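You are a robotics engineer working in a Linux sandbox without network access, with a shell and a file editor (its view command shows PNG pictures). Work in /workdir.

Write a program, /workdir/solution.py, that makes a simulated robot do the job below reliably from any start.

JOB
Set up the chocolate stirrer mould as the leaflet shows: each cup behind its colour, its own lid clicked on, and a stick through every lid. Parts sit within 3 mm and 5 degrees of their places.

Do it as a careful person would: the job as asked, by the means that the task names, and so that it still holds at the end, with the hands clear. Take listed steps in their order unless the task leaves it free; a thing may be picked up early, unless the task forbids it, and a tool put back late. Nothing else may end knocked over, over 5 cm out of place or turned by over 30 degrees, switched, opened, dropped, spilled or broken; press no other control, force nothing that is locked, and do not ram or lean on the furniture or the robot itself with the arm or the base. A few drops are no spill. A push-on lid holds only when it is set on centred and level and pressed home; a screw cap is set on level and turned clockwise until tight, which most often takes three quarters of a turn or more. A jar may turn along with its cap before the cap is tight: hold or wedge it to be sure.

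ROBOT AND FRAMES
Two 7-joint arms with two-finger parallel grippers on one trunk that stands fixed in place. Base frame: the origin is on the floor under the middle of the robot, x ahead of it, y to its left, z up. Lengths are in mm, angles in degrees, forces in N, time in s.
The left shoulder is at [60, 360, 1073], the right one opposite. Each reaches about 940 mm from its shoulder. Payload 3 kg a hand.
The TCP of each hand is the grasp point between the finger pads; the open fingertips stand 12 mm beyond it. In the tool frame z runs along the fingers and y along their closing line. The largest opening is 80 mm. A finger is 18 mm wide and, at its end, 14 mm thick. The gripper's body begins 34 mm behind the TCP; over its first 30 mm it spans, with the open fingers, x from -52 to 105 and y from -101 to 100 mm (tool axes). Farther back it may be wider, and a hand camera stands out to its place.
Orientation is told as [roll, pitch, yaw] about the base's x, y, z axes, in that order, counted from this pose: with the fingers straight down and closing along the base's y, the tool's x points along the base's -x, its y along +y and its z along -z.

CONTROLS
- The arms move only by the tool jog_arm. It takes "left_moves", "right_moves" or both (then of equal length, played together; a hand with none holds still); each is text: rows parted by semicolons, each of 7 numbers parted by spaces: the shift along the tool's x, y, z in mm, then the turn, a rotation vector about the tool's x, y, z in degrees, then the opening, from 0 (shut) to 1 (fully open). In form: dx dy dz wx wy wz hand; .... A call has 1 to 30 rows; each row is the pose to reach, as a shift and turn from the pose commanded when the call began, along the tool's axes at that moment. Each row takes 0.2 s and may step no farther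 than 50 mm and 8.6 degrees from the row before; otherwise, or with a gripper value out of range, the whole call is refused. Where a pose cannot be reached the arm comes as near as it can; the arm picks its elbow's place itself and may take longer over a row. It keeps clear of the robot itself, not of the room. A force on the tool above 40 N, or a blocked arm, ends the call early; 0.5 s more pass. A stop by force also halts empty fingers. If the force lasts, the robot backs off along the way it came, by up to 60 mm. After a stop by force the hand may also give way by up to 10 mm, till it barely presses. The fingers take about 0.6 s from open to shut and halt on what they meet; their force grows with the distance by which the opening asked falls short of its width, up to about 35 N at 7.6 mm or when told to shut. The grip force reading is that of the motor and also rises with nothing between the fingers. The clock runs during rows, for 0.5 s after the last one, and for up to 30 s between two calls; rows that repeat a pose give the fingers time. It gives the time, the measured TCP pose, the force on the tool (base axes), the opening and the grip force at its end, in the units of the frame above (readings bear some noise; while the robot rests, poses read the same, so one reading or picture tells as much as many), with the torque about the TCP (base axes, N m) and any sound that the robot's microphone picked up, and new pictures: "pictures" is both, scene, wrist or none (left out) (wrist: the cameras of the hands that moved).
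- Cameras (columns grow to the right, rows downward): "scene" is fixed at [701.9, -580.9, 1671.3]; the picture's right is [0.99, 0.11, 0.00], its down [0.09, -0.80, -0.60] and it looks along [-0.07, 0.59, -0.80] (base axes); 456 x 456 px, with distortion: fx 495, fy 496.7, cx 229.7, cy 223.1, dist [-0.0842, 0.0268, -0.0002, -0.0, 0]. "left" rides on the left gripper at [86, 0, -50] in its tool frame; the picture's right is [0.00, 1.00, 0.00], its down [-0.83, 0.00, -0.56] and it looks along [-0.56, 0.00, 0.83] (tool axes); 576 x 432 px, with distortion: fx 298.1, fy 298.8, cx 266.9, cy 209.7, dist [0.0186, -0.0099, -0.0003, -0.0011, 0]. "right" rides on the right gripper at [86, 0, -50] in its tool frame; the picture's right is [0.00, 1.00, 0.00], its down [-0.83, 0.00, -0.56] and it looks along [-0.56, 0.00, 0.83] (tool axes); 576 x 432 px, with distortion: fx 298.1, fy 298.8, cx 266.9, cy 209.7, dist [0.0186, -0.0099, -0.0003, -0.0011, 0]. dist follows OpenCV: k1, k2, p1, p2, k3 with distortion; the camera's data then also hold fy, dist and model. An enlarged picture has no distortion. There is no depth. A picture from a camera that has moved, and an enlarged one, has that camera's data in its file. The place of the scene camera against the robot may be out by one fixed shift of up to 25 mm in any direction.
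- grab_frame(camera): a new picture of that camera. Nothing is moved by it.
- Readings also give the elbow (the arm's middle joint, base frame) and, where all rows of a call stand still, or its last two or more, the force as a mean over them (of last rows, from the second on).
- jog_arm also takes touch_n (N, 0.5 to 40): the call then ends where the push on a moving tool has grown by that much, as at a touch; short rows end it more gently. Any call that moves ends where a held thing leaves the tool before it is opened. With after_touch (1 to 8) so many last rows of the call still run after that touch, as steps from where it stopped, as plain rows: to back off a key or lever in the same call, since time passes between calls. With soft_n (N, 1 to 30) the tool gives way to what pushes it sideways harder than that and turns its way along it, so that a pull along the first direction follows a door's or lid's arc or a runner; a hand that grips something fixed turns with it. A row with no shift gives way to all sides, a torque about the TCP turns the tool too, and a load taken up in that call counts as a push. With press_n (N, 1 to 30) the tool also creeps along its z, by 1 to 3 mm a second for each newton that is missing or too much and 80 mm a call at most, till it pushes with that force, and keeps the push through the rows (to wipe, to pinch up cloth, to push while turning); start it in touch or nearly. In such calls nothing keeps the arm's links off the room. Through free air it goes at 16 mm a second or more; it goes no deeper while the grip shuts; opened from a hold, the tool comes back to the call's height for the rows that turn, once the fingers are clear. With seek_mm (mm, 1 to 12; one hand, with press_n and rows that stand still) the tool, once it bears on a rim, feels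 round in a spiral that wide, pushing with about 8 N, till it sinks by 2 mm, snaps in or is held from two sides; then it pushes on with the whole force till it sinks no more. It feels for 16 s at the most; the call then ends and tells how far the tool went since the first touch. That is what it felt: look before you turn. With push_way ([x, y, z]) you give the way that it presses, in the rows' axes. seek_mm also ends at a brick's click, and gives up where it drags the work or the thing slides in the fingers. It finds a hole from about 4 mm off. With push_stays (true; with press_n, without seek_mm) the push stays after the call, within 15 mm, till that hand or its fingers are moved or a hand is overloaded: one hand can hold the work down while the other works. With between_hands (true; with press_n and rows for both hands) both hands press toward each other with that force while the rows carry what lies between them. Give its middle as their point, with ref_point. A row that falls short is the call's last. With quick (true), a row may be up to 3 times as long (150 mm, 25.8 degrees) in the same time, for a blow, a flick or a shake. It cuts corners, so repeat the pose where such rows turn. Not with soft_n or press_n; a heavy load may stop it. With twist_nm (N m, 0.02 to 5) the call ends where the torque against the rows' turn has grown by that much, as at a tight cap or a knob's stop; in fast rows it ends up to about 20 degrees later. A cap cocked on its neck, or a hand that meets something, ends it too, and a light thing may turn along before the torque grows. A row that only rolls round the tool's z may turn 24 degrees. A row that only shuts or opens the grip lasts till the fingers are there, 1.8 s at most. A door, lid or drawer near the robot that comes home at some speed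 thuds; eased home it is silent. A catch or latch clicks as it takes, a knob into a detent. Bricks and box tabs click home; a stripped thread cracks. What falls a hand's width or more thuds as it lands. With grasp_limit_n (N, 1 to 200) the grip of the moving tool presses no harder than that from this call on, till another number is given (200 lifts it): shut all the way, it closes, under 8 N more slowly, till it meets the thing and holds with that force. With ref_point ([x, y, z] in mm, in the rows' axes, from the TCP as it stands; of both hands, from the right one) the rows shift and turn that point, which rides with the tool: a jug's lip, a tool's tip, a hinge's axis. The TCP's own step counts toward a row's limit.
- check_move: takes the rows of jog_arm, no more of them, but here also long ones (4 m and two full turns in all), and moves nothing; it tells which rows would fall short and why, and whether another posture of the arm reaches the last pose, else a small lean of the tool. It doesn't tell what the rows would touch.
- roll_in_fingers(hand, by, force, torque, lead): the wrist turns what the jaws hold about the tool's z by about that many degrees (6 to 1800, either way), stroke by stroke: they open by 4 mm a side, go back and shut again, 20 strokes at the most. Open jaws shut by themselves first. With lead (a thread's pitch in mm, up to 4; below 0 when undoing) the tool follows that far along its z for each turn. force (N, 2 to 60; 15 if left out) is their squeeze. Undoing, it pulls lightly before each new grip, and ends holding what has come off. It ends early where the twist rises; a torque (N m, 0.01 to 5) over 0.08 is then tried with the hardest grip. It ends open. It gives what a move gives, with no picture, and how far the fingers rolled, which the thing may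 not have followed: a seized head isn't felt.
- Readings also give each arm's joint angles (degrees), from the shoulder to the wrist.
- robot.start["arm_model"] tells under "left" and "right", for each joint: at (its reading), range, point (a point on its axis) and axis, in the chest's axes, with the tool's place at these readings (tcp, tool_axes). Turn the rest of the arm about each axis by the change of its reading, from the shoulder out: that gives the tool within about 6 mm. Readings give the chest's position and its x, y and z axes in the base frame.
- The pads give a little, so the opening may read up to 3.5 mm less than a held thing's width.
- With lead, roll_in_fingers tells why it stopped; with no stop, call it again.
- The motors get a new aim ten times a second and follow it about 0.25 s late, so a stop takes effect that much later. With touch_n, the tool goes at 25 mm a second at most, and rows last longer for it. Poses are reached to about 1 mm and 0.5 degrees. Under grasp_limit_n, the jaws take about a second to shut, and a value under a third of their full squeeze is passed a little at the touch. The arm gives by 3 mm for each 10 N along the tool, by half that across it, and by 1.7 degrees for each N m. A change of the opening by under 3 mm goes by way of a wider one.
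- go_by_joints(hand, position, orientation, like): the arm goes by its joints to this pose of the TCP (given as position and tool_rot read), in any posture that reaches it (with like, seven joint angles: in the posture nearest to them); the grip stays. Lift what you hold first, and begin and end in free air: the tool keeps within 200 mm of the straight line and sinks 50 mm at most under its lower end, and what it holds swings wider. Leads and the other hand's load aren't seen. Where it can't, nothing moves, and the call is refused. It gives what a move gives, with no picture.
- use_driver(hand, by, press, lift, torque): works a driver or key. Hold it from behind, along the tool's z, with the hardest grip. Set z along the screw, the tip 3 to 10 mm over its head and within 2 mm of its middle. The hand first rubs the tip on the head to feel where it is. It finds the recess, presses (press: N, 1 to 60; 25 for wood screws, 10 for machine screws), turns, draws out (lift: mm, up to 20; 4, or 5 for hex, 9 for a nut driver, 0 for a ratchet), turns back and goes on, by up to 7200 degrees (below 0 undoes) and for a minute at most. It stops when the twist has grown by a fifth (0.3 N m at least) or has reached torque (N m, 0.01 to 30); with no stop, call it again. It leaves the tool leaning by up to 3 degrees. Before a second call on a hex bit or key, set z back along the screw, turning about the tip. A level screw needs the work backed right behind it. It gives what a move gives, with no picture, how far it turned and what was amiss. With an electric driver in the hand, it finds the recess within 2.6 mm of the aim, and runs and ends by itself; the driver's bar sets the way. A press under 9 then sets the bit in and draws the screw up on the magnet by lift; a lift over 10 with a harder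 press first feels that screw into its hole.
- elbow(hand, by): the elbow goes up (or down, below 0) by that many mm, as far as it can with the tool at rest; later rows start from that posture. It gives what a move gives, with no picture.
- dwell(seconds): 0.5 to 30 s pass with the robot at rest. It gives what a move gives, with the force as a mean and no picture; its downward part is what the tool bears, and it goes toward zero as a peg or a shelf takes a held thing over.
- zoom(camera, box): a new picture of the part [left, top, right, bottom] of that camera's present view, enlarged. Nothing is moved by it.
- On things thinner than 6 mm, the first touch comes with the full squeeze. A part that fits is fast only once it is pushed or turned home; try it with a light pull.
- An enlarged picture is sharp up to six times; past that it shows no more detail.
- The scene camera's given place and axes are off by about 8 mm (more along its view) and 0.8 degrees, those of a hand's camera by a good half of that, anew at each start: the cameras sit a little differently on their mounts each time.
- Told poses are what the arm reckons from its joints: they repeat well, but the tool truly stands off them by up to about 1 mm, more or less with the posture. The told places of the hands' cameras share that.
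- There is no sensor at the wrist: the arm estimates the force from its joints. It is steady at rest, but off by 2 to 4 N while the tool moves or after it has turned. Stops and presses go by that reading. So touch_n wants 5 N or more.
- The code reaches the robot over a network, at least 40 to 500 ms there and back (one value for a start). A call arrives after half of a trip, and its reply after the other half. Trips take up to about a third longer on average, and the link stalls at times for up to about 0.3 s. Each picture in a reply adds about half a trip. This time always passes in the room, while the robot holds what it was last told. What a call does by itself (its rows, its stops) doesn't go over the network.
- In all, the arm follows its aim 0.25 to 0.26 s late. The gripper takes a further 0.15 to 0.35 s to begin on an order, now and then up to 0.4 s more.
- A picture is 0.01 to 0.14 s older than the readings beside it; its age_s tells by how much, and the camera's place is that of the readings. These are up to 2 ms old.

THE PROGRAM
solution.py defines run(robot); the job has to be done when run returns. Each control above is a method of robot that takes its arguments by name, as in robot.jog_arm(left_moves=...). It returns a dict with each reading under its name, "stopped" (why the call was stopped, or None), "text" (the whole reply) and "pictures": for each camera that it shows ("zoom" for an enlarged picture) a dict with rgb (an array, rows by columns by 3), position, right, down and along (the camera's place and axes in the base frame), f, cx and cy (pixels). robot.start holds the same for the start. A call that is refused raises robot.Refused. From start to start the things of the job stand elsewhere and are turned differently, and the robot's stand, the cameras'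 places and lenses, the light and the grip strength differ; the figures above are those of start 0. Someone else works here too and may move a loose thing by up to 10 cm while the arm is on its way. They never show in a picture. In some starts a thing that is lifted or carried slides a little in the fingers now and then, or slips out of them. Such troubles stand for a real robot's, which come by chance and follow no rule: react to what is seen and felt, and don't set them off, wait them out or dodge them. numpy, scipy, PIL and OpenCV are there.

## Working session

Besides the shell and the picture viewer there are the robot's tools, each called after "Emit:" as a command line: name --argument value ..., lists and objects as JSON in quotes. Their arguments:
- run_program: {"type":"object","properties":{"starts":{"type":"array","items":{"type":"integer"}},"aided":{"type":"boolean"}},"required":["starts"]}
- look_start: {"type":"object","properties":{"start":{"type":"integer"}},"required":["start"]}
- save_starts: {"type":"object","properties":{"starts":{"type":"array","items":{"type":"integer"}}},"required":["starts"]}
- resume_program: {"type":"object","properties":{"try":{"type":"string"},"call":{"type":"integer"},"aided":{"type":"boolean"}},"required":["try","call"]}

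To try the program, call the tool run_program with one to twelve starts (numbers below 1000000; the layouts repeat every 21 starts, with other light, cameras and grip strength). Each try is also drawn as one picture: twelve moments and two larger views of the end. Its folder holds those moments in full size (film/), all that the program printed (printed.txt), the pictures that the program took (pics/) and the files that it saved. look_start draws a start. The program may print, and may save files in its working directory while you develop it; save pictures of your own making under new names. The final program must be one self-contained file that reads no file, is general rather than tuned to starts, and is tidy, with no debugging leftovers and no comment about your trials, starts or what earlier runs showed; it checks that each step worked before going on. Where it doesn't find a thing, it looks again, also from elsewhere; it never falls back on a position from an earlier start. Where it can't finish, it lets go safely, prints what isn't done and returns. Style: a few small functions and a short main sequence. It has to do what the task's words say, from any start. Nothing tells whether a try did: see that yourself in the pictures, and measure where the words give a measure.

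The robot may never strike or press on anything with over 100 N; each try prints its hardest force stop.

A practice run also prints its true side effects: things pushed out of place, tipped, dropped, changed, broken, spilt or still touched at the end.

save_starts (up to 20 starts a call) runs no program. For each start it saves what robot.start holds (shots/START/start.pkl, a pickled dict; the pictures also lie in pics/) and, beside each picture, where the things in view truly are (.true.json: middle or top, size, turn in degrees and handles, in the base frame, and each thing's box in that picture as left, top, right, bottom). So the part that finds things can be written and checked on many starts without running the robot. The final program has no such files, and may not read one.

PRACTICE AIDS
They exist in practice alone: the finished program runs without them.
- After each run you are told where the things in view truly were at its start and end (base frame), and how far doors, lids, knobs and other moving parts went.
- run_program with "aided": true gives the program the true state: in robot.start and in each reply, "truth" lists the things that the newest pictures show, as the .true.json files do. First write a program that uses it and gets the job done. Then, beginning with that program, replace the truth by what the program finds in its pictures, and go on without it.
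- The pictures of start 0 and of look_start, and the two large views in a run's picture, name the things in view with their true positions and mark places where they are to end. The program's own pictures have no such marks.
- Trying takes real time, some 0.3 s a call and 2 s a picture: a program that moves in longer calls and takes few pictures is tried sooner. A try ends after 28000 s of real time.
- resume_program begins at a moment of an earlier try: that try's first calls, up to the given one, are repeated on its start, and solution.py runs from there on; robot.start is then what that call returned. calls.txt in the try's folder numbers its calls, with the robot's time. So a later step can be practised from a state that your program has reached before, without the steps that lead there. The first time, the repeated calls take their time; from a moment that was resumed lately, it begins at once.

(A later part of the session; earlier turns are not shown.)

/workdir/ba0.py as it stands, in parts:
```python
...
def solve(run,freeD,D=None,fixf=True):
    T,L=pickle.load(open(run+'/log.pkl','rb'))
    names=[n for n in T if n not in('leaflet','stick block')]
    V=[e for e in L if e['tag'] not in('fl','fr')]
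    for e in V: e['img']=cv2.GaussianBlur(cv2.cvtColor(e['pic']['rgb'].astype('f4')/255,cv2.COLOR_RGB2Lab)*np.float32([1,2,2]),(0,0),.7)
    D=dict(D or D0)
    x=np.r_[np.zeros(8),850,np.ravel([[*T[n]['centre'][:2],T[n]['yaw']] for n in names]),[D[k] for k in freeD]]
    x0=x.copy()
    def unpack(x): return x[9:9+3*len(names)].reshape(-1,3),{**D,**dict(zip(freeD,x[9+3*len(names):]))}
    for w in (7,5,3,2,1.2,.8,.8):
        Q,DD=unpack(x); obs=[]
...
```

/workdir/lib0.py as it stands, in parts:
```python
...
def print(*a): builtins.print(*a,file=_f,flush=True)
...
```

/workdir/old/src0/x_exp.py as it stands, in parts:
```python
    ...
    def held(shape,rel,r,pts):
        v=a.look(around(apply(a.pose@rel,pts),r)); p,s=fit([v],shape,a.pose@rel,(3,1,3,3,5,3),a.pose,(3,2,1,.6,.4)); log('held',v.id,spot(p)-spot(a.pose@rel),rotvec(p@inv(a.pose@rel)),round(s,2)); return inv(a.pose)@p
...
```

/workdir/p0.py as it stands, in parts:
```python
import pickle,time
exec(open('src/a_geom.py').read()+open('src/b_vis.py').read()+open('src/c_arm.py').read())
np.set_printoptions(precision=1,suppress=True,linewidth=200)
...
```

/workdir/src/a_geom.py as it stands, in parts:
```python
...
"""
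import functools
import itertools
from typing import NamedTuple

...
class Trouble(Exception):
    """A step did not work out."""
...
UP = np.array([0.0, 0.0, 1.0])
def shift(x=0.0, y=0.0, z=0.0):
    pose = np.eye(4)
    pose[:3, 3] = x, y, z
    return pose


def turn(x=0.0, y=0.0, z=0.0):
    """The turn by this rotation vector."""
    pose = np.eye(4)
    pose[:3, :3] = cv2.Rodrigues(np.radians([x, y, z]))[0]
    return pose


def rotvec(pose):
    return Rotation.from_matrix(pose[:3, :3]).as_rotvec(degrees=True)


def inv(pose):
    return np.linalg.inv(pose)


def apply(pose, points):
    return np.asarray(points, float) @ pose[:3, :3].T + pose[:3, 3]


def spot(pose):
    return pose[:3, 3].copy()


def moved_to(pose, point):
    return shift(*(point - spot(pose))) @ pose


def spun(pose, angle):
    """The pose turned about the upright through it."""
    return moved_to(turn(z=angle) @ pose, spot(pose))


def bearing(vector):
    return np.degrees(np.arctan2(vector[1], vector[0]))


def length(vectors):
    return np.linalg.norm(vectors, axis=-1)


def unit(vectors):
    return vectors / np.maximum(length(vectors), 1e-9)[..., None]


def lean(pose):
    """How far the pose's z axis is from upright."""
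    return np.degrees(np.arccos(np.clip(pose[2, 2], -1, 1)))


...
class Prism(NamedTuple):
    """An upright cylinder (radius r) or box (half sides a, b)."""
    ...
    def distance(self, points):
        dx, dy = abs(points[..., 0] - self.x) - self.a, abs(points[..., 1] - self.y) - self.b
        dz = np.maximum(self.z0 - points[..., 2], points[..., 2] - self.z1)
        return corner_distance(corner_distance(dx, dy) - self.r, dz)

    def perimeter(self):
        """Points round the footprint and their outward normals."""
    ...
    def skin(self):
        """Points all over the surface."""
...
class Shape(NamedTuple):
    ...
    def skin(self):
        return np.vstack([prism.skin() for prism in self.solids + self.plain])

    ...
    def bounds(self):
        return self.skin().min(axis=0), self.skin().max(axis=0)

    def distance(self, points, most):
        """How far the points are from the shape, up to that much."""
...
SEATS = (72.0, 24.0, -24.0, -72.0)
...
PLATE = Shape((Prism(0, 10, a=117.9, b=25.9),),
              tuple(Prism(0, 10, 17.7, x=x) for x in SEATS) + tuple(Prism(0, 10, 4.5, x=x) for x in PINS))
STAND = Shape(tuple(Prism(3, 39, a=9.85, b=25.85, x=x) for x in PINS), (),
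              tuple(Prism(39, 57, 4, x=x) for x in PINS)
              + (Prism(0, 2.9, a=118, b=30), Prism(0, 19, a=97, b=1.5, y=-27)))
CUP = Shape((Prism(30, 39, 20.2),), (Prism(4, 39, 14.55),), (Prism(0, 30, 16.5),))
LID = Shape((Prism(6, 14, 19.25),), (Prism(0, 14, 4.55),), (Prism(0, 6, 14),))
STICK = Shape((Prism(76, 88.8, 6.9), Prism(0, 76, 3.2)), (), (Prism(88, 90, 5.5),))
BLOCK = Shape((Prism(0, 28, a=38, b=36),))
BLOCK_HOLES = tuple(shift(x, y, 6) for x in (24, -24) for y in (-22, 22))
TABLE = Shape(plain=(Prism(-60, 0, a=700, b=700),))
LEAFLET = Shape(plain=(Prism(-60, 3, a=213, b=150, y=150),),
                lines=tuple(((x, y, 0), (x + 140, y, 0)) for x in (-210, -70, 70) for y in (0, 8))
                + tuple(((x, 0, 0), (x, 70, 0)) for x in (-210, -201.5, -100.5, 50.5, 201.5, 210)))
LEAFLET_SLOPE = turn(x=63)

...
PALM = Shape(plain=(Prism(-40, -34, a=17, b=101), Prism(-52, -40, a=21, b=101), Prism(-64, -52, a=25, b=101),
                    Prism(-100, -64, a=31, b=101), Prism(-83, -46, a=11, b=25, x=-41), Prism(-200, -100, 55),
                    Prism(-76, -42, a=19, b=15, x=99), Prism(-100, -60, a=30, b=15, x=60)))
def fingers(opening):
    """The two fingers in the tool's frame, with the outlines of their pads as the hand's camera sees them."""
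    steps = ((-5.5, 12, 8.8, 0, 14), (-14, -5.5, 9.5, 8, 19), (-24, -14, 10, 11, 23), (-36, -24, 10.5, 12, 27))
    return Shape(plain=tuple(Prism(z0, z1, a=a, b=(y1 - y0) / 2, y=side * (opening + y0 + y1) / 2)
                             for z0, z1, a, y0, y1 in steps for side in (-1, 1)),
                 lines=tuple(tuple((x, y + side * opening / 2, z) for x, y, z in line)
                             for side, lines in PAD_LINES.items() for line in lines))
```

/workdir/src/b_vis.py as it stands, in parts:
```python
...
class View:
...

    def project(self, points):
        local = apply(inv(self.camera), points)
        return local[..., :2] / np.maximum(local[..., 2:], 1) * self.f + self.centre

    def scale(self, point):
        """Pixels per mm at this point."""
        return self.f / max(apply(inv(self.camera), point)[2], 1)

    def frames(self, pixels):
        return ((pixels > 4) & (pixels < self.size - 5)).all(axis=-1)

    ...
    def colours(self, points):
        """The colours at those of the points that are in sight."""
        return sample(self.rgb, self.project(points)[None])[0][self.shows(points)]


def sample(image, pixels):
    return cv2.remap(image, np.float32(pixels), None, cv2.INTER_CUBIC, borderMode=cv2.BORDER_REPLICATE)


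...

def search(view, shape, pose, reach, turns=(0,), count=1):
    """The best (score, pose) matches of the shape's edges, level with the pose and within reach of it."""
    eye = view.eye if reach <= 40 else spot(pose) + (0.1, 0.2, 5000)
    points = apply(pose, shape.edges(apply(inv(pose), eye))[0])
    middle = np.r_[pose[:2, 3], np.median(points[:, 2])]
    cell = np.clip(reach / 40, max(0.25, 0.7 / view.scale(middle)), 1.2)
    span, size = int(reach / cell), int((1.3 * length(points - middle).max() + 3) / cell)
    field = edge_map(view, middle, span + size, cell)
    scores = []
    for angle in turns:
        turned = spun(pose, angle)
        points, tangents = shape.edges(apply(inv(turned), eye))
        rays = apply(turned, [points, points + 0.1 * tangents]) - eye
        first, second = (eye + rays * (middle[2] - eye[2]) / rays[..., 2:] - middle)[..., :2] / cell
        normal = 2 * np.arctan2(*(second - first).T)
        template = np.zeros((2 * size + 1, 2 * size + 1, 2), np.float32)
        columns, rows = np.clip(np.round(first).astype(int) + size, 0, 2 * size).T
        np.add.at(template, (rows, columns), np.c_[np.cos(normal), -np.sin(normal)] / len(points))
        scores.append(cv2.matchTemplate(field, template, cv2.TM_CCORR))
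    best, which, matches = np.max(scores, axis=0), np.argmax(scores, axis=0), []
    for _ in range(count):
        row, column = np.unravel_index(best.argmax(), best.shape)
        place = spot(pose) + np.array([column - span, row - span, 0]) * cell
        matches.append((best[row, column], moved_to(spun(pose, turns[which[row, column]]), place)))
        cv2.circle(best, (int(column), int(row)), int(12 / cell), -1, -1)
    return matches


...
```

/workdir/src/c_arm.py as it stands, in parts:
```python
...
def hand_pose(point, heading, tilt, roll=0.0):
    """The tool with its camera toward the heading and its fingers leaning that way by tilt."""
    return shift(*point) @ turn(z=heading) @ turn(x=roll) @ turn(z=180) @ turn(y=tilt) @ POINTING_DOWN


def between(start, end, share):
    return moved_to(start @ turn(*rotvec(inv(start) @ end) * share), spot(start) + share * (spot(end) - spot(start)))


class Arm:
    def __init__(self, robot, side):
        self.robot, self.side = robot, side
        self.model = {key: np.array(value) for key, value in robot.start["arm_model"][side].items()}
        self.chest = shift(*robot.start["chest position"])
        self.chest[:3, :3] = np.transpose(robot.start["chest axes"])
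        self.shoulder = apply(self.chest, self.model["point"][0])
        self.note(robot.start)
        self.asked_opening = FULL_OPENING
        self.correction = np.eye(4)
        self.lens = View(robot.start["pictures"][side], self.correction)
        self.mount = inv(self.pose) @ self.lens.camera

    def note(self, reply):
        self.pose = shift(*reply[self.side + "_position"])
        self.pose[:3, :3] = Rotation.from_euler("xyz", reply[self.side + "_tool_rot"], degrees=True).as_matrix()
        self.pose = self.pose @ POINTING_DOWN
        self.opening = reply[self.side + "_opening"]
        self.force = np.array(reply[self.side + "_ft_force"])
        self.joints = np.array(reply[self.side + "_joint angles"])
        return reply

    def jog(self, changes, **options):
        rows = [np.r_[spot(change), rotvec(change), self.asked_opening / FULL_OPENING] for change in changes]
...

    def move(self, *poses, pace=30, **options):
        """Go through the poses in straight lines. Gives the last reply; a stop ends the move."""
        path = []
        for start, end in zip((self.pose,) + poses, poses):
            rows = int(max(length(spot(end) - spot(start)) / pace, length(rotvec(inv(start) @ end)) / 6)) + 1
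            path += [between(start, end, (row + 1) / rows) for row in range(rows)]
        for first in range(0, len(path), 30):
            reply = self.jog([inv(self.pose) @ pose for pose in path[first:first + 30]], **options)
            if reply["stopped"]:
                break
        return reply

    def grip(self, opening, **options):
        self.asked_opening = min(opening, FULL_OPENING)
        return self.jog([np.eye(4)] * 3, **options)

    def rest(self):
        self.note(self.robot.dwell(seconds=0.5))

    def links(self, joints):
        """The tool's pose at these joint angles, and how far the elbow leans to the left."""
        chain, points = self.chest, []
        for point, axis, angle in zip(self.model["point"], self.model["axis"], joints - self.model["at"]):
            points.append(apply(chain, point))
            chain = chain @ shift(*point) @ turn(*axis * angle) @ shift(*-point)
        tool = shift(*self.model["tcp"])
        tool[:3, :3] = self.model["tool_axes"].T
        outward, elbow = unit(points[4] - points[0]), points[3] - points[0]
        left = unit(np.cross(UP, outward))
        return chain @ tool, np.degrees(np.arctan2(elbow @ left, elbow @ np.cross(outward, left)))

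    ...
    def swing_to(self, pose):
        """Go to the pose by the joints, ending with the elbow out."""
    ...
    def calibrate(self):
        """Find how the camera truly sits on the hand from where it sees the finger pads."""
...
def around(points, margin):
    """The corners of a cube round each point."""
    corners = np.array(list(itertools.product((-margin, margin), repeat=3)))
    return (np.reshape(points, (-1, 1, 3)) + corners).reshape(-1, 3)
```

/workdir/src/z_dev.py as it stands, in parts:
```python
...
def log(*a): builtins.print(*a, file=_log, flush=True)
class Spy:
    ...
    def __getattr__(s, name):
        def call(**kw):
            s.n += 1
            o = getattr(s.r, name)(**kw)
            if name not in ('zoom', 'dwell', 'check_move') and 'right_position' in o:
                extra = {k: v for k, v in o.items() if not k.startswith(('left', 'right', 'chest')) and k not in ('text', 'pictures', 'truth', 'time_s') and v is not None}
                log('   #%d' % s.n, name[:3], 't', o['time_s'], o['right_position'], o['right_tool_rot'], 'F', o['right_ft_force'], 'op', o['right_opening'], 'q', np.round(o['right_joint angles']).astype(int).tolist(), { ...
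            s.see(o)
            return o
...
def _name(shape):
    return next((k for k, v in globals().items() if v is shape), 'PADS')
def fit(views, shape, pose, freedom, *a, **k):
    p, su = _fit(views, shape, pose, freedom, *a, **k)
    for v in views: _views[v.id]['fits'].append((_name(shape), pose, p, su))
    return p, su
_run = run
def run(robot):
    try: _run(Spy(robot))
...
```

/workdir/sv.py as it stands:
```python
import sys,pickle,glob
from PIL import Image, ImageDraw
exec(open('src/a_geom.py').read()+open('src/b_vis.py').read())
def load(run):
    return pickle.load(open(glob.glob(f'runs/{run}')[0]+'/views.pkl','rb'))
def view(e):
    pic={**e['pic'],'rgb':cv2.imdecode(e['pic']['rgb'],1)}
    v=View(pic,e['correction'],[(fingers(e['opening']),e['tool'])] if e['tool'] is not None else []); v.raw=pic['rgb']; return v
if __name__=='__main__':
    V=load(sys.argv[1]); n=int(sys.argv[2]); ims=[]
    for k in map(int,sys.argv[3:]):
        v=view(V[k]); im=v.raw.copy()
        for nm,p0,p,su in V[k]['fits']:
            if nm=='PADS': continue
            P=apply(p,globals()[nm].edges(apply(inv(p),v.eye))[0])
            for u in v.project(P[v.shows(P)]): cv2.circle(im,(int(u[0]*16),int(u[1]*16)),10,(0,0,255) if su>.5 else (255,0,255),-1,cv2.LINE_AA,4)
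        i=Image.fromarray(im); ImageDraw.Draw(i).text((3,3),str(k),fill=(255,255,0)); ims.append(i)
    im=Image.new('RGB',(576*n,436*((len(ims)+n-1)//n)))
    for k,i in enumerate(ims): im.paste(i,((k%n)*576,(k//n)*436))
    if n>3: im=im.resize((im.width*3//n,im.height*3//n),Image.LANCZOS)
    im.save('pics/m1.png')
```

```bash
cd /workdir && cat > t2.py <<'E'
from sv import *
import time,json,os
np.set_printoptions(precision=2,suppress=True,linewidth=220)
def truth(n):
    T={}
    for f in glob.glob(f'shots/{n%21}/pics/*.true.json'):
        for t in json.load(open(f))['things']: T[t['name']]=t
    return T
if __name__=='__main__':
  for run in sorted(glob.glob('runs/009*')+glob.glob('runs/010*')):
    V=load(os.path.basename(run)); T=truth(int(run.split('start')[1]))
    for k in (5,6,7):
        v=view(V[k]); t0=time.time()
        zs=np.arange(750,960,5); sc=[sum(s for s,_ in search(v,LID,shift(*v.eye[:2],z),330,count=3)) for z in zs]
        o=np.argsort(sc)[::-1][:4]; t1=time.time()
        t=T['mould stand']; st=shift(*t['centre'][:2],850)@turn(z=t['yaw'])
        t=T['leaflet']; lf=shift(*t['centre'][:2],850)@turn(z=t['yaw'])@shift(y=-96)
        p=search(v,LEAFLET,lf@LEAFLET_SLOPE,15,np.arange(-1.5,1.6,.3))[0]
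        q,su=fit([v],LEAFLET,p[1],(3,3,0,0,0,1))
        q2,su2=fit([v],LEAFLET,p[1],(3,3,3,0,0,1))
        print(run,k,zs[o],np.array(sc)[o],round(t1-t0,1),'leaf',round(p[0],2),spot(inv(lf)@q),round(su,2),spot(inv(lf)@q2),round(su2,2))
    vs=[view(V[k]) for k in (5,6,7)]
    q2,su2=fit(vs,LEAFLET,q,(3,3,3,3,0,1),lf); print('   all',spot(inv(lf)@q2),rotvec(inv(lf)@q2),su2)
E
python3 t2.py
```

```text
runs/009_start0 5 [845 855 850 865] [2.71 2.7  2.7  2.7 ] 3.1 leaf 0.52 [-2.4  -4.02  0.  ] 0.46 [-2.46 -4.   -2.95] 0.53
runs/009_start0 6 [840 855 850 835] [2.62 2.61 2.61 2.61] 3.2 leaf 0.53 [-0.99 -3.72  0.  ] 0.61 [-1.8  -4.   -2.28] 0.56
runs/009_start0 7 [855 845 860 840] [2.72 2.72 2.71 2.71] 3.5 leaf 0.34 [-1.69 -7.5   0.  ] 0.64 [-1.64 -6.95 -1.03] 0.62
   all [-1.26 -9.46  3.06] [60.18 -0.1  -0.16] 0.39903846153846156
runs/010_start18 5 [845 860 835 850] [2.74 2.73 2.73 2.73] 3.3 leaf 0.48 [-0.74  1.91  0.  ] 0.95 [-0.72  1.56  0.61] 0.97
runs/010_start18 6 [850 835 855 840] [2.69 2.69 2.68 2.68] 3.3 leaf 0.39 [-0.58  2.57  0.  ] 0.8 [-0.88  4.2  -2.53] 0.8
runs/010_start18 7 [860 865 855 850] [2.74 2.74 2.74 2.74] 3.0 leaf 0.24 [-1.73  2.31  0.  ] 0.97 [-1.59  1.85  0.54] 0.97
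   all [-2.22  2.58 -0.7 ] [59.16  0.19  0.29] 0.8549222797927462
runs/010_start19 5 [855 840 845 850] [2.69 2.69 2.69 2.68] 3.3 leaf 0.49 [ 2.55 -4.72  0.  ] 0.53 [ 2.66 -4.17 -3.11] 0.57
runs/010_start19 6 [870 865 860 875] [2.17 2.17 2.15 2.15] 3.1 leaf 0.45 [-8.4  -4.02  0.  ] 0.45 [-8.01 -3.29 -3.1 ] 0.46
runs/010_start19 7 [850 855 840 845] [2.73 2.73 2.73 2.73] 3.0 leaf 0.51 [-1.19 -5.62  0.  ] 0.47 [ 0.02 -6.25 -2.12] 0.51
   all [-1.04 -2.79 -4.97] [69.96  0.17  0.26] 0.5
runs/010_start6 5 [855 860 840 845] [2.71 2.71 2.7  2.7 ] 3.2 leaf 0.52 [ 0.3  -4.72  0.  ] 0.5 [ 0.58 -4.72 -3.43] 0.6
runs/010_start6 6 [855 850 860 840] [2.71 2.71 2.71 2.7 ] 3.1 leaf 0.58 [-0.97 -0.07  0.  ] 0.83 [-0.97 -0.09  0.08] 0.83
runs/010_start6 7 [855 835 850 840] [2.75 2.75 2.75 2.74] 3.4 leaf 0.39 [-0.74 -0.42  0.  ] 0.98 [-0.71 -0.18 -0.75] 0.99
   all [-0.78 -1.36  1.95] [59.09 -0.05 -0.09] 0.8258785942492013
runs/010_start9 5 [850 855 840 845] [2.65 2.64 2.64 2.64] 3.1 leaf 0.49 [ 1.03 -3.47  0.  ] 0.61 [ 1.01 -3.39 -1.56] 0.65
runs/010_start9 6 [840 845 835 855] [2.56 2.56 2.55 2.54] 3.0 leaf 0.52 [-0.69 -4.84  0.  ] 0.63 [-0.83 -4.32 -1.74] 0.58
runs/010_start9 7 [855 860 845 840] [2.7  2.69 2.69 2.69] 3.2 leaf 0.48 [-0.96 -4.81  0.  ] 0.63 [-0.88 -4.63 -0.42] 0.65
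   all [-0.82 -4.22 -1.45] [63.04  0.01  0.02] 0.56732223903177
```

```bash
cd /workdir && cat > t3.py <<'E'
from t2 import *
from scipy.optimize import minimize
out=[]
for run,n in (('010_start6',6),('010_start9',9),('009_start0',0)):
    V=load(run); T=truth(n); vs=[view(V[k]) for k in (5,6,7,8)]
    t=T['leaflet']; lf=shift(*t['centre'][:2],850)@turn(z=t['yaw'])@shift(y=-96)
    def rect(v,P,u,w):
        g=np.stack(np.broadcast_arrays(u[None],w[:,None],0.),-1); px=v.project(apply(P,g)); return sample(v.rgb,px),v.frames(px)
    def cost(x):
        P=lf@shift(y=x[0])@turn(z=x[1])@turn(x=x[2])
        R=[rect(v,P,np.arange(-195,195,1.),np.arange(150,12,-1.)) for v in vs[:3]]
        G=[(cv2.GaussianBlur(a.mean(2),(0,0),1.5)-cv2.GaussianBlur(a.mean(2),(0,0),6)) for a,m in R]
        return -sum(np.corrcoef(G[0][R[0][1]&R[j][1]],G[j][R[0][1]&R[j][1]])[0,1] for j in (1,2))
    r=minimize(cost,[0,0,61],method='Nelder-Mead',options=dict(initial_simplex=[[0,0,61],[4,0,61],[0,1,61],[0,0,63]],xatol=.02))
    print(run,r.x,r.fun); x=r.x
    P=lf@shift(y=x[0])@turn(z=x[1])@turn(x=x[2])
    if n==6:
      for v in vs[:2]+vs[3:]:
        im=rect(v,P,np.arange(-230,230,1/3),np.arange(50,-20,-1/3))[0].clip(0,255).astype(np.uint8)
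        for u in range(-220,221,10): cv2.circle(im,((u+230)*3,150),2 if u%50==0 else 1,(255,0,0),-1); cv2.circle(im,((u+230)*3,120),1,(255,0,0),-1)
        out.append(im)
Image.fromarray(np.vstack(out)).save('pics/m1.png')
E
python3 t3.py
```

```text
010_start6 [-6.15  0.25 59.53] -1.9802372534917598
010_start9 [-3.17 -0.19 59.85] -1.9782638399357246
009_start0 [-4.61 -0.01 58.29] -1.9228357631053714
```

View /workdir/pics/m1.png

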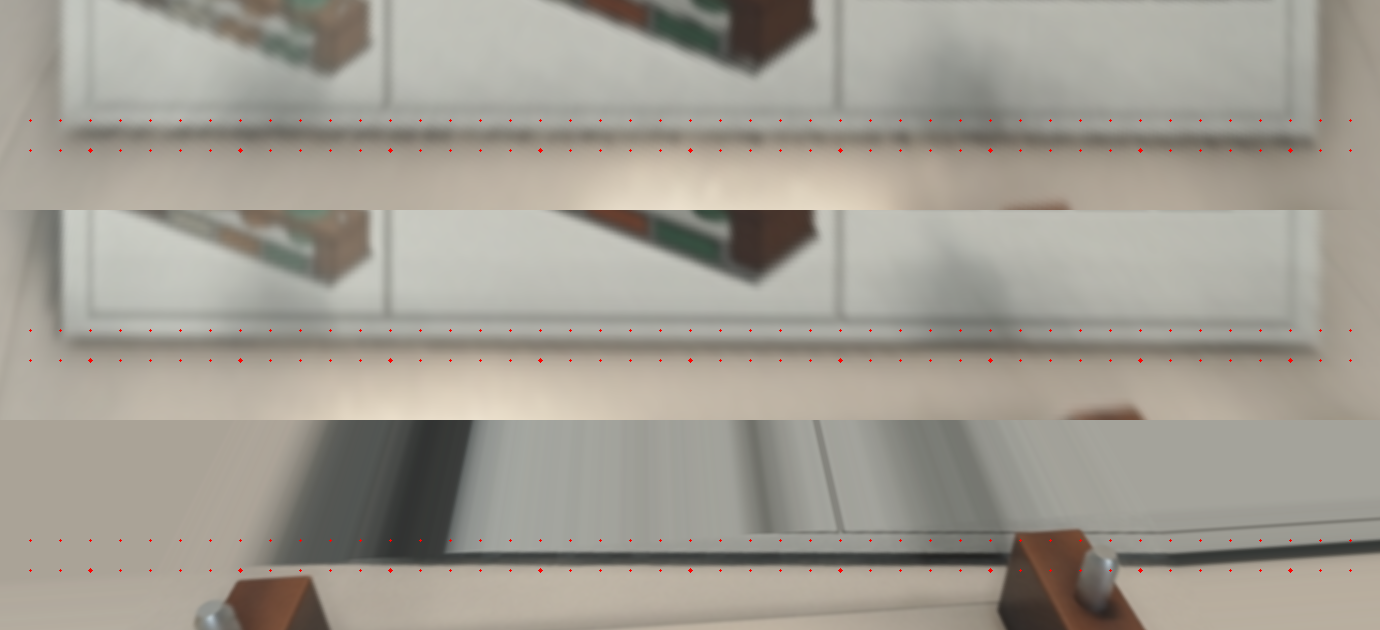

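```bash
cd /workdir && python3 - <<'E'
s=open('src/a_geom.py').read()
s=s.replace("for y in (0, 8))","for y in (4, 12.5))").replace("((x, 0, 0), (x, 70, 0)) for x in (-210, -201.5, -100.5, 50.5, 201.5, 210)","((x, 5, 0), (x, 65, 0)) for x in (-210, -200, -100, 50, 200, 210)").replace("turn(x=63)","turn(x=60)")
s=s.replace("import functools\n","import copy\nimport functools\n")
open('src/a_geom.py','w').write(s)
s=open('src/b_vis.py').read()
s=s.replace('''    def project(self, points):''','''    def past(self, covers):
        """The same view with more things in its way."""
        view = copy.copy(self)
        view.covers = self.covers + covers
        return view

    def project(self, points):''')
s=s.replace("turns=(0,), count=1):","turns=(0,), count=1, cell=0.25):").replace("cell = np.clip(reach / 40, max(0.25, 0.7 / view.scale(middle)), 1.2)","cell = max(cell, min(max(reach / 40, 0.7 / view.scale(middle)), 1.2))")
s+='''

TONES = {"brown": (0.28, 0.13, -0.87), "cream": (0.04, 0.14, 0.05), "orange": (0.53, 0.6, 0.0),
         "green": (-0.53, 0.2, -0.27)}


def colour_gaps(colours, whites):
    """How unlike each of the kit's colours these samples are, given samples of something white."""
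    red, green, blue = np.log((np.median(colours, axis=0) + 1) / (np.median(whites, axis=0) + 1))
    tone = np.array([red - green, green - blue, max(red, green, blue)])
    return {name: length((tone - wanted) * (1, 1, 0.5)) for name, wanted in TONES.items()}
'''
open('src/b_vis.py','w').write(s)
E
cat > t4.py <<'E'
from t2 import *
for run in sorted(glob.glob('runs/009*')+glob.glob('runs/010*')):
    V=load(os.path.basename(run)); T=truth(int(run.split('start')[1]))
    t=T['mould stand']; st=shift(*t['centre'][:2],850)@turn(z=t['yaw'])
    t=T['leaflet']; lf=shift(*t['centre'][:2],850)@turn(z=t['yaw'])@shift(y=-100.5)
    for k in (5,6,7):
        v=view(V[k]); t0=time.time()
        M=[search(v,LEAFLET,st@shift(x,60)@LEAFLET_SLOPE,40,np.arange(-20,20.1,1),cell=2)[0] for x in (-70,0,70)]
        s,p=max(M,key=lambda m:m[0]); s2,q=search(v,LEAFLET,p,10,np.arange(-1,1.1,.25))[0]
        print(run,k,np.array([m[0] for m in M]),spot(inv(lf)@p),round(s2,2),spot(inv(lf)@q),round(bearing((inv(lf)@q)[:,0]),1),round(time.time()-t0,1))
    v=view(V[8])
    wh=v.colours(apply(st,[(x,-42,0) for x in range(-110,111,5)]))
    for x in SEATS:
        c=v.colours(apply(st,[(x+dx,-28.5,z) for dx in range(-18,19,2) for z in range(7,16,2)]))
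        print('   ',{k:round(float(g),2) for k,g in colour_gaps(c,wh).items()})
    v=view(V[5])
    for n,t in T.items():
        if 'cup' in n or 'lid' in n:
            P=shift(*t['centre'][:2],850); c=v.colours(apply(P,Prism(0,0,17).perimeter()[0]+(0,0,t['size'][2]))); w=v.colours(apply(P,Prism(0,0,40).perimeter()[0]))
            if len(c): g=colour_gaps(c,w); print('  ',n[:3],n[-3:],round(g.pop(n.split()[0]),2),round(min(g.values()),2),end=';')
    print()
E
python3 t4.py
```

```text
runs/009_start0 5 [0.57 0.56 0.29] [-3.76 -4.12  0.  ] 0.5 [0.36 1.37 0.  ] -0.0 0.9
runs/009_start0 6 [0.61 0.56 0.32] [-6.59 -4.12  0.  ] 0.5 [-3.96  2.46  0.  ] -0.2 0.9
runs/009_start0 7 [0.38 0.37 0.28] [ 7.55 -6.95  0.  ] 0.3 [-1.73 -6.33  0.  ] 0.5 0.9
    {'brown': 0.81, 'cream': 0.64, 'orange': 1.19, 'green': 0.18}
    {'brown': 0.43, 'cream': 0.58, 'orange': 0.27, 'green': 1.04}
    {'brown': 0.37, 'cream': 0.23, 'orange': 0.76, 'green': 0.54}
    {'brown': 0.35, 'cream': 0.39, 'orange': 0.89, 'green': 0.6}
   bro cup 0.05 0.48;   cre cup 0.04 0.53;   ora cup 0.06 0.62;   gre cup 0.09 0.51;   bro lid 0.08 0.45;   cre lid 0.02 0.52;   ora lid 0.12 0.57;   gre lid 0.08 0.51;
runs/010_start18 5 [0.32 0.45 0.27] [ 2.4  -5.19  0.  ] 0.48 [1.  1.8 0. ] 0.3 0.8
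runs/010_start18 6 [0.33 0.41 0.35] [ 0.99 -3.78  0.  ] 0.42 [0.99 2.91 0.  ] 0.5 0.9
runs/010_start18 7 [0.21 0.25 0.22] [ 0.99 -6.61  0.  ] 0.25 [-0.91  1.62  0.  ] 0.2 0.9
    {'brown': 0.82, 'cream': 0.66, 'orange': 1.2, 'green': 0.19}
    {'brown': 0.45, 'cream': 0.61, 'orange': 0.26, 'green': 1.05}
    {'brown': 0.41, 'cream': 0.18, 'orange': 0.75, 'green': 0.54}
    {'brown': 0.17, 'cream': 0.46, 'orange': 0.79, 'green': 0.74}
   bro cup 0.09 0.44;   cre cup 0.06 0.53;   ora cup 0.11 0.56;   gre cup 0.1 0.49;   bro lid 0.08 0.45;   cre lid 0.02 0.53;   ora lid 0.04 0.63;   gre lid 0.04 0.56;
runs/010_start19 5 [0.3  0.58 0.57] [-4.33 -3.57  0.  ] 0.47 [-1.6  -3.62  0.  ] 0.5 1.2
runs/010_start19 6 [0.35 0.5  0.51] [-12.2   -2.85   0.  ] 0.42 [-8.92 -2.26  0.  ] 0.5 0.9
runs/010_start19 7 [0.3  0.59 0.57] [ 5.54 -5.16  0.  ] 0.49 [2.57 0.42 0.  ] 0.5 1.0
    {'brown': 0.87, 'cream': 0.69, 'orange': 1.24, 'green': 0.19}
    {'brown': 0.42, 'cream': 0.57, 'orange': 0.27, 'green': 1.04}
    {'brown': 0.46, 'cream': 0.18, 'orange': 0.79, 'green': 0.5}
    {'brown': 0.31, 'cream': 0.39, 'orange': 0.86, 'green': 0.63}
   bro cup 0.05 0.48;   cre cup 0.02 0.52;   ora cup 0.04 0.64;   gre cup 0.06 0.54;   bro lid 0.05 0.49;   cre lid 0.03 0.54;   ora lid 0.03 0.67;   gre lid 0.03 0.57;
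runs/010_start6 5 [0.34 0.59 0.35] [ 2.55 -4.48  0.  ] 0.53 [-1.49  0.9   0.  ] 0.0 0.8
runs/010_start6 6 [0.37 0.6  0.32] [-0.28  1.17  0.  ] 0.6 [1.   1.17 0.  ] 0.0 0.9
runs/010_start6 7 [0.24 0.41 0.33] [ 6.79 -5.9   0.  ] 0.37 [-0.54  0.21  0.  ] -0.2 0.9
    {'brown': 0.84, 'cream': 0.67, 'orange': 1.22, 'green': 0.18}
    {'brown': 0.49, 'cream': 0.6, 'orange': 0.21, 'green': 1.08}
    {'brown': 0.42, 'cream': 0.2, 'orange': 0.78, 'green': 0.51}
    {'brown': 0.29, 'cream': 0.48, 'orange': 0.9, 'green': 0.68}
   bro cup 0.07 0.47;   ora cup 0.04 0.65;   gre cup 0.04 0.56;   bro lid 0.05 0.47;   cre lid 0.03 0.53;   ora lid 0.06 0.64;   gre lid 0.03 0.57;
runs/010_start9 5 [0.52 0.52 0.3 ] [-5.84 -3.75  0.  ] 0.47 [0.5  2.59 0.  ] -0.0 0.8
runs/010_start9 6 [0.58 0.57 0.28] [-5.48 -4.33  0.  ] 0.5 [-0.12 -2.99  0.  ] 0.2 0.8
runs/010_start9 7 [0.5  0.5  0.34] [ 5.47 -3.75  0.  ] 0.46 [-0.29  3.29  0.  ] -0.0 0.9
    {'brown': 0.8, 'cream': 0.66, 'orange': 1.19, 'green': 0.22}
    {'brown': 0.39, 'cream': 0.59, 'orange': 0.32, 'green': 1.05}
    {'brown': 0.42, 'cream': 0.19, 'orange': 0.76, 'green': 0.52}
    {'brown': 0.19, 'cream': 0.48, 'orange': 0.82, 'green': 0.73}
   bro cup 0.04 0.48;   cre cup 0.06 0.54;   ora cup 0.07 0.64;   gre cup 0.03 0.57;   bro lid 0.04 0.49;   cre lid 0.02 0.52;   ora lid 0.08 0.63;   gre lid 0.04 0.56;
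```

```bash
cd /workdir && python3 - <<'E'
s=open('src/c_arm.py').read()
s=s.replace('''    def move(self, *poses, pace=30, **options):
        """Go through the poses in straight lines. Gives the last reply; a stop ends the move."""''','''    def move(self, *poses, pace=30, **options):
        """Go through the poses in straight lines. Tells whether a touch, if asked for, ended the move early."""''')
s=s.replace('''            if reply["stopped"]:
                break
        return reply
''','''            if reply["stopped"] and "touch_n" not in options:
                raise Trouble(reply["stopped"])
            if reply["stopped"]:
                return True
        return False

    def settle(self, pose, carried, tolerance):
        """Go to the pose and trim it till what is carried, given in the tool's frame, is that near its place."""
        for _ in range(6):
            self.move(pose, pace=10)
            self.rest()
            error = inv(pose @ carried) @ self.pose @ carried
            if length(spot(error)[:2]) < tolerance and length(rotvec(error)) < 2 * tolerance:
                break

    def lower(self, pose, force=10):
        """Feel the way down to the pose. Gives how far above it the tool was stopped."""
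        height = np.inf
        while self.move(pose, pace=3, touch_n=force) and self.pose[2, 3] < height - 1.5:
            height = self.pose[2, 3]
            self.move(shift(z=2) @ self.pose)
        return self.pose[2, 3] - pose[2, 3]
''')
s=s.replace('''    def links(self, joints):''','''    def wrist(self, pose):
        """About where the forearm ends when the tool is at this pose."""
        behind, axis = apply(pose, (0, 0, -207)), pose[:3, 2]
        inward = self.shoulder - behind
        return behind + 88 * unit(inward - (inward @ axis) * axis)

    def strain(self, pose):
        """How awkward the pose is for the arm; endless when it is out of reach."""
        stretch = length(self.wrist(pose) - self.shoulder)
        twist = (bearing(pose[:3, 1]) + 270 - bearing(spot(pose) - self.shoulder)) % 360 - 180
        return np.inf if stretch > 712 or twist > 50 else (twist / 30) ** 2 + max(stretch - 680, 0) ** 2 / 60

    def links(self, joints):''')
s=s.replace('''        self.note(robot.start)
''','''        self.heard = []
        self.note(robot.start)
''').replace('''        return reply

    def jog''','''        self.heard.append(str(reply.get("heard")))
        return reply

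    def jog''')
open('src/c_arm.py','w').write(s)
s=open('src/a_geom.py').read()
s=s.replace("from typing","from dataclasses import dataclass\nfrom typing")
open('src/a_geom.py','w').write(s)
E
cat > src/d_kit.py <<'E'


# ---------------------------------------------------------------- the kit and where it is

VIEWPOINTS = (hand_pose((620, -90, 1190), 25, 34), hand_pose((520, 0, 1170), 45, 34),
              hand_pose((690, -230, 1150), 15, 34), hand_pose((520, -180, 1170), 25, 34))
ON_THE_LEVEL = (3, 3, 0, 0, 0, 2)


@dataclass(eq=False)
class Thing:
    name: str
    shape: Shape
    colour: str = None
    base: "Thing" = None        # what it is to sit on
    seat: np.ndarray = None     # its place on that
    pose: np.ndarray = None     # None while it is lost
    seated: bool = False

    @property
    def place(self):
        return self.base.pose @ self.seat


class Kit:
    """What is known of the things on the table and of the one in the hand."""

    def __init__(self, arm):
        self.arm, self.held, self.in_hand = arm, None, None
        self.table, self.leaflet = Thing("table", TABLE), Thing("leaflet", LEAFLET)
        self.stand, self.block = Thing("stand", STAND), Thing("stick block", BLOCK)
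        self.plate = Thing("plate", PLATE, None, self.stand, shift(z=39))
        self.cups = [Thing(colour + " cup", CUP, colour, self.plate) for colour in TONES]
        self.lids = [Thing(cup.colour + " lid", LID, cup.colour, cup, shift(z=33)) for cup in self.cups]
        self.sticks = [Thing("stick for the " + lid.name, STICK, None, lid, shift(z=-29)) for lid in self.lids]

    @property
    def parts(self):
        return [self.plate] + self.cups + self.lids + self.sticks

    def others(self, *things):
        """The (shape, pose) of all else whose place is known."""
        return [(thing.shape, thing.pose) for thing in [self.table, self.leaflet, self.stand, self.block] + self.parts
                if thing.pose is not None and thing not in things]

    def gaps(self, tool, opening, obstacles, load=np.zeros((0, 3))):
        """The room between each obstacle and the hand at this pose, with a load given as points on the tool."""
        bodies = ((apply(tool, np.vstack([fingers(opening).skin(), load])), 0), (apply(tool, PALM.skin()), 3),
                  (self.arm.wrist(tool)[None], 65))
        return np.array([min(shape.distance(apply(inv(pose), points), margin + 12).min() - margin
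                             for points, margin in bodies) for shape, pose in obstacles])

    def travel(self, goal):
        """Go to the goal, or as near above it as there is room, over all that is in the way."""
        load = apply(self.in_hand, self.held.shape.skin()) if self.held else np.zeros((0, 3))
        opening, obstacles = round(max(self.arm.opening, self.arm.asked_opening)), self.others(self.held)

        def clear(pose, room):
            return pose[2, 3] > 1140 or (self.gaps(pose, opening, obstacles, load) > room).all()

        while not clear(goal, 3):
            goal = shift(z=5) @ goal
        way = [self.arm.pose, goal]
        while not all(clear(between(*way, share), 8) for share in np.linspace(0, 1, 30)):
            floor = min(pose[2, 3] for pose in way) + 10
            way = [shift(z=max(floor - pose[2, 3], 0)) @ pose for pose in way]
        self.arm.move(way[0], way[0], way[1], way[1], goal)

    def look(self, *poses_and_shapes):
        """A view enlarged on these shapes, or else the whole view."""
        points = [apply(pose, shape.skin()[::3]) for pose, shape in poses_and_shapes]
        view = self.arm.look(around(np.vstack(points), 7) if points else None)
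        if self.held:
            self.held.pose = self.arm.pose @ self.in_hand
        return view

    def match(self, view, thing, guess, reach, freedom=ON_THE_LEVEL):
        """The thing's pose within reach of the guess, or None if the view does not show it there."""
        turns = (0,) if thing.shape.solids[0].r else (-2, -1, 0, 1, 2)
        _, pose = search(view, thing.shape, guess, reach, turns)[0]
        view = view.past(self.others(thing, self.table, self.block))
        pose, support = max((fit([view], thing.shape, start, freedom) for start in (guess, pose)), key=lambda f: f[1])
        return pose if support > 0.5 else None

    def locate(self, thing, freedom=ON_THE_LEVEL):
        """Take a close look at where the thing is now."""
        pose = self.match(self.look((thing.pose, thing.shape)), thing, thing.pose, 7, freedom)
        if pose is None:
            raise Trouble(f"the {thing.name} is no longer where it was")
        thing.pose = pose

    def find(self, view, thing):
        """Look for the thing all over the table."""
        turns = (0,) if thing.shape.solids[0].r else range(0, 180, 2)
        for _, guess in search(view, thing.shape, shift(*view.eye[:2], self.table.pose[2, 3]), 380, turns, 8):
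            guess = spun(guess, 180 * (guess[:2, 1] @ guess[:2, 3] < 0))
            if thing.colour in (None, self.colour_at(view, thing, guess)):
                pose = self.match(view, thing, guess, 8)
                if pose is not None:
                    return pose
        return None

    def colour_at(self, view, thing, pose):
        top, beside = (view.colours(apply(pose, Prism(0, 0, radius).perimeter()[0] + height * UP))
                       for radius, height in ((17, thing.shape.bounds()[1][2]), (40, 0)))
        gaps = colour_gaps(top, beside) if len(top) and len(beside) else {None: 0}
        return min(gaps, key=gaps.get)

    def find_table(self, view):
        """The table's height, roughly from the size of the lids and then from that of the plate."""
        under = shift(*view.eye[:2])
        rough = max(range(700, 1000, 6),
                    key=lambda z: sum(score for score, _ in search(view, LID, under @ shift(z=z), 330, count=3)))
        _, pose = search(view, PLATE, under @ shift(z=rough), 330, range(0, 180, 2))[0]
        guesses = [moved_to(pose, view.eye + (spot(pose) - view.eye) * share) for share in np.arange(0.92, 1.08, 0.005)]
        _, pose = max((search(view, PLATE, guess, 15, (-1, 0, 1))[0] for guess in guesses), key=lambda m: m[0])
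        pose, support = fit([view], PLATE, pose, (3, 3, 5, 0, 0, 2))
        return pose if support > 0.7 else None

    def find_leaflet(self, view):
        guesses = [self.stand.pose @ shift(x, 60) @ LEAFLET_SLOPE for x in (-70, 0, 70)]
        _, pose = max((search(view, LEAFLET, guess, 40, range(-20, 21), cell=2)[0] for guess in guesses),
                      key=lambda m: m[0])
        score, pose = search(view, LEAFLET, pose, 10, np.linspace(-1, 1, 9))[0]
        return pose if score > 0.3 else None

    def find_stick(self, view, stick):
        taken = [spot(other.pose) for other in self.sticks if other.pose is not None]
        for hole in BLOCK_HOLES:
            guess = self.block.pose @ hole
            if all(length(spot(guess) - point) > 15 for point in taken):
                pose = self.match(view, stick, guess, 5)
                if pose is not None:
                    return pose
        return None

    def survey(self):
        """Find all that lies loose, from one viewpoint after another."""
        wanted = [self.stand] * (not self.plate.seated) + [self.block]
        wanted += [part for part in self.parts if not part.seated and part is not self.held]
        for viewpoint in VIEWPOINTS:
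            self.travel(viewpoint)
            view = self.look()
            if self.table.pose is None:
                self.table.pose = self.find_table(view)
                if self.table.pose is None:
                    continue
            for thing in wanted:
                if thing.pose is not None:
                    thing.pose = self.match(view, thing, thing.pose, 5)
            for thing in wanted:
                if thing.pose is None and thing.shape is not STICK:
                    thing.pose = self.find(view, thing)
                elif thing.pose is None and self.block.pose is not None:
                    thing.pose = self.find_stick(view, thing)
            if self.leaflet.pose is None and self.stand.pose is not None:
                self.leaflet.pose = self.find_leaflet(view)
            wanted = [thing for thing in wanted if thing.pose is None]
            if not wanted and self.leaflet.pose is not None:
                return
        raise Trouble("could not find the " + ", ".join(thing.name for thing in wanted or [self.leaflet]))

    def read_labels(self):
        """Give each cup the seat behind the label of its colour, and order the parts from right to left."""
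        self.travel(self.stand.pose @ hand_pose((0, -170, 120), 90, 45))
        self.locate(self.stand)
        view = self.look((self.stand.pose, STAND))
        whites = view.colours(apply(self.stand.pose, [(x, -42, 0) for x in range(-110, 111, 5)]))
        label = np.array([(x, -28.5, z) for x in range(-18, 19, 2) for z in range(7, 16, 2)])
        gaps = [colour_gaps(view.colours(apply(self.stand.pose @ shift(x), label)), whites) for x in SEATS]
        order = min(itertools.permutations(range(4)),
                    key=lambda order: sum(gap[self.cups[i].colour] for gap, i in zip(gaps, order)))
        self.cups, self.lids, self.sticks = ([parts[i] for i in order] for parts in (self.cups, self.lids, self.sticks))
        for cup, x in zip(self.cups, SEATS):
            cup.seat = shift(x, 0, -20)
E
cat > src/e_job.py <<'E'


# ---------------------------------------------------------------- handling the parts

class Handling(NamedTuple):
    pinch: tuple    # the point of the part where the fingertips' lowest edge goes
    width: float    # what the fingers close on
    depth: float    # how far it sinks into its place from the first contact
    spins: tuple    # turns about its axis that make no difference


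ANY_SPIN = tuple(range(0, 360, 5))
HANDLING = {PLATE: Handling((0, -6.3, 1.5), 18, 18, (0, 180)), CUP: Handling((0, -3, 32), 40.4, 30, ANY_SPIN),
            LID: Handling((0, -3, 7), 38.5, 6, ANY_SPIN), STICK: Handling((0, -4, 76), 14, 43, ANY_SPIN)}
TILTS = (20, 15, 25, 30, 35, 40, 45, 10)
SPARE_OPENING = 10


def grasp(part, tilt):
    """The tool's pose in the frame of the part it holds."""
    return hand_pose(HANDLING[part.shape].pinch, 90, tilt) @ shift(8.5, 0, -12)


def best_spin(kit, part, pose, hold, obstacles):
    """The (cost, turn about its axis) at which the part is best held at this pose."""
    handling, best = HANDLING[part.shape], (np.inf, 0)
    for strain, spin in sorted((kit.arm.strain(pose @ turn(z=spin) @ hold), spin) for spin in handling.spins):
        if strain >= best[0]:
            break
        gaps = kit.gaps(pose @ turn(z=spin) @ hold, handling.width + SPARE_OPENING, obstacles)
        if gaps.min() > 0.5:
            best = min(best, (strain + (np.maximum(7 - gaps, 0) ** 2).sum(), spin))
    return best


def plan_hold(kit, part):
    """The hold on the part that leaves the most room both where it lies and where it goes."""
    options = []
    for tilt in TILTS:
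        here, spin = best_spin(kit, part, part.pose, grasp(part, tilt), kit.others(part))
        there, _ = best_spin(kit, part, part.place, grasp(part, tilt), kit.others(part, part.base))
        options.append((here + there + ((tilt - 20) / 8) ** 2, spin, tilt))
    cost, spin, tilt = min(options)
    if cost == np.inf:
        raise Trouble(f"there is no room to take hold of the {part.name}")
    return turn(z=spin) @ grasp(part, tilt)


def backed_off(tool, height):
    """From here the camera sees, past the fingers, where they were."""
    return shift(*(45 * unit(np.cross(tool[:3, 1], UP)) + height * UP)) @ tool


def check_grip(kit):
    """See how the part sits between the fingers now."""
    part, arm = kit.held, kit.arm
    view = kit.look((arm.pose @ kit.in_hand, part.shape)).past(kit.others(part, kit.table, kit.block))
    pose, support = fit([view], part.shape, part.pose, (3, 1, 3, 3, 5, 3), arm.pose, (3, 2, 1, 0.6, 0.4))
    if support < 0.5:
        raise Trouble(f"the {part.name} has shifted in the fingers")
    part.pose, kit.in_hand = pose, inv(arm.pose) @ pose


def pick(kit, part):
    arm, handling = kit.arm, HANDLING[part.shape]
    hold = plan_hold(kit, part)
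    top = part.shape.bounds()[1][2] - handling.pinch[2]
    arm.asked_opening = handling.width + SPARE_OPENING
    kit.travel(backed_off(part.pose @ hold, top + 45))
    kit.locate(part)
    kit.travel(shift(z=top + 9) @ part.pose @ hold)
    kit.locate(part)
    if arm.lower(part.pose @ hold) > 3:
        raise Trouble(f"the fingers met something on the way to the {part.name}")
    arm.settle(part.pose @ hold, np.eye(4), 1.0)
    arm.grip(0)
    if abs(arm.opening + 1 - handling.width) > 3.5:
        arm.grip(handling.width + SPARE_OPENING)
        raise Trouble(f"the fingers missed the {part.name}")
    kit.held, kit.in_hand = part, inv(arm.pose) @ part.pose
    arm.move(shift(z=30 if part.shape is STICK else 10) @ arm.pose, pace=10)
    check_grip(kit)


def insert(kit, part):
    """Carry the held part to its place and lower it in."""
    arm, depth = kit.arm, HANDLING[part.shape].depth
    cost, spin = best_spin(kit, part, part.place, inv(kit.in_hand), kit.others(part, part.base))
    if cost == np.inf:
        raise Trouble(f"there is no room to put the {part.name} in")

    def tool(height):
        return shift(z=height) @ part.place @ turn(z=spin) @ inv(kit.in_hand)

    kit.travel(backed_off(tool(depth), 50 if part.shape is PLATE else 20))
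    kit.locate(part.base)
    check_grip(kit)
    kit.travel(tool(depth + 9))
    for _ in range(4):
        check_grip(kit)
        arm.settle(tool(depth + 2), kit.in_hand, 0.3)
        if arm.lower(tool(0)) < 3.5:
            return
        arm.move(tool(depth + 5), pace=10)
    raise Trouble(f"the {part.name} does not go in")


def let_go(kit):
    kit.arm.grip(kit.arm.opening + 8)
    kit.held = None
    kit.arm.move(shift(z=25) @ kit.arm.pose, pace=10)


def install(kit, part):
    for _ in range(3):
        try:
            if not kit.held:
                pick(kit, part)
            insert(kit, part)
            if part.shape is LID:
                for f in (8, 14, 20):
                    if not any('snap' in h for h in kit.arm.heard[-3:]):
                        kit.arm.move(shift(z=-f / 3) @ kit.arm.pose, pace=1, touch_n=f)
            let_go(kit)
            part.pose = part.place
            kit.travel(backed_off(kit.arm.pose, 15))
            kit.locate(part, (2, 2, 2, 3, 3, 1))
            log('SEATED', part.name, spot(inv(part.place) @ part.pose), rotvec(inv(part.place) @ part.pose))
            part.pose, part.seated = part.place, True
            return
        except Trouble as trouble:
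            log('TROUBLE', trouble)
            kit.survey()
    raise Trouble(f"the {part.name} could not be put in its place")


def run(robot):
    left, arm = Arm(robot, "left"), Arm(robot, "right")
    kit = Kit(arm)
    left.move(moved_to(left.pose, spot(left.pose) * (1, 1, 0) + (-40, 20, 1230)), moved_to(left.pose, (400, 450, 1230)))
    arm.move(hand_pose((560, -280, 1200), -120, 0))
    arm.swing_to(VIEWPOINTS[0])
    arm.calibrate()
    kit.survey()
    kit.read_labels()
    kit.locate(kit.plate, (3, 3, 3, 0, 0, 2))
    dz = kit.plate.pose[2, 3] - kit.table.pose[2, 3]
    log('table', kit.table.pose[2, 3], dz)
    for thing in [kit.table, kit.stand, kit.block] + kit.parts[1:]:
        thing.pose = shift(z=dz) @ thing.pose
    for part in kit.parts:
        install(kit, part)
E
python3 - <<'E'
s=open('/workdir/src/z_dev.py').read()
s=s.replace("    return p, su\n","    if _name(shape) != 'PADS' and views[0].f > 310: log('    fit', views[0].id, _name(shape), spot(p), 'd', spot(p) - spot(pose), 'lean %.1f su %.2f' % (lean(p), su))\n    return p, su\n")
s=s.replace("_run = run\n",'''def _trace(owner, name):
    f = owner[name] if isinstance(owner, dict) else getattr(owner, name)
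    def g(*a, **k):
        log('>', name, *[x.name for x in a if isinstance(x, Thing)], 'cpu %.0f' % time.process_time())
        r = f(*a, **k)
        if name == 'survey': log('  ', [(t.name, None if t.pose is None else np.round(spot(t.pose)).astype(int).tolist()) for t in [a[0].stand, a[0].leaflet] + a[0].parts if not t.seated])
        return r
    owner.__setitem__(name, g) if isinstance(owner, dict) else setattr(owner, name, g)
for _n in ('pick', 'insert', 'let_go', 'set_down', 'press_home'):
    if _n in globals(): _trace(globals(), _n)
_trace(Kit, 'survey')
_run = run
''')
s=s.replace("extra = {k: v for k, v in o.items() if not k.startswith(('left', 'right', 'chest'))","extra = {k: str(v)[:90] for k, v in o.items() if not k.startswith(('left', 'right', 'chest', 'stopped '))")
open('/workdir/src/z_dev.py','w').write(s)
E
cat > mk.sh <<'E'
cd /workdir; cat src/a_geom.py src/b_vis.py src/c_arm.py src/d_kit.py src/e_job.py > final.py; cat final.py src/z_dev.py > solution.py; python3 -m py_compile solution.py; wc -l final.py
E
sh mk.sh
```

```text
867 final.py
```

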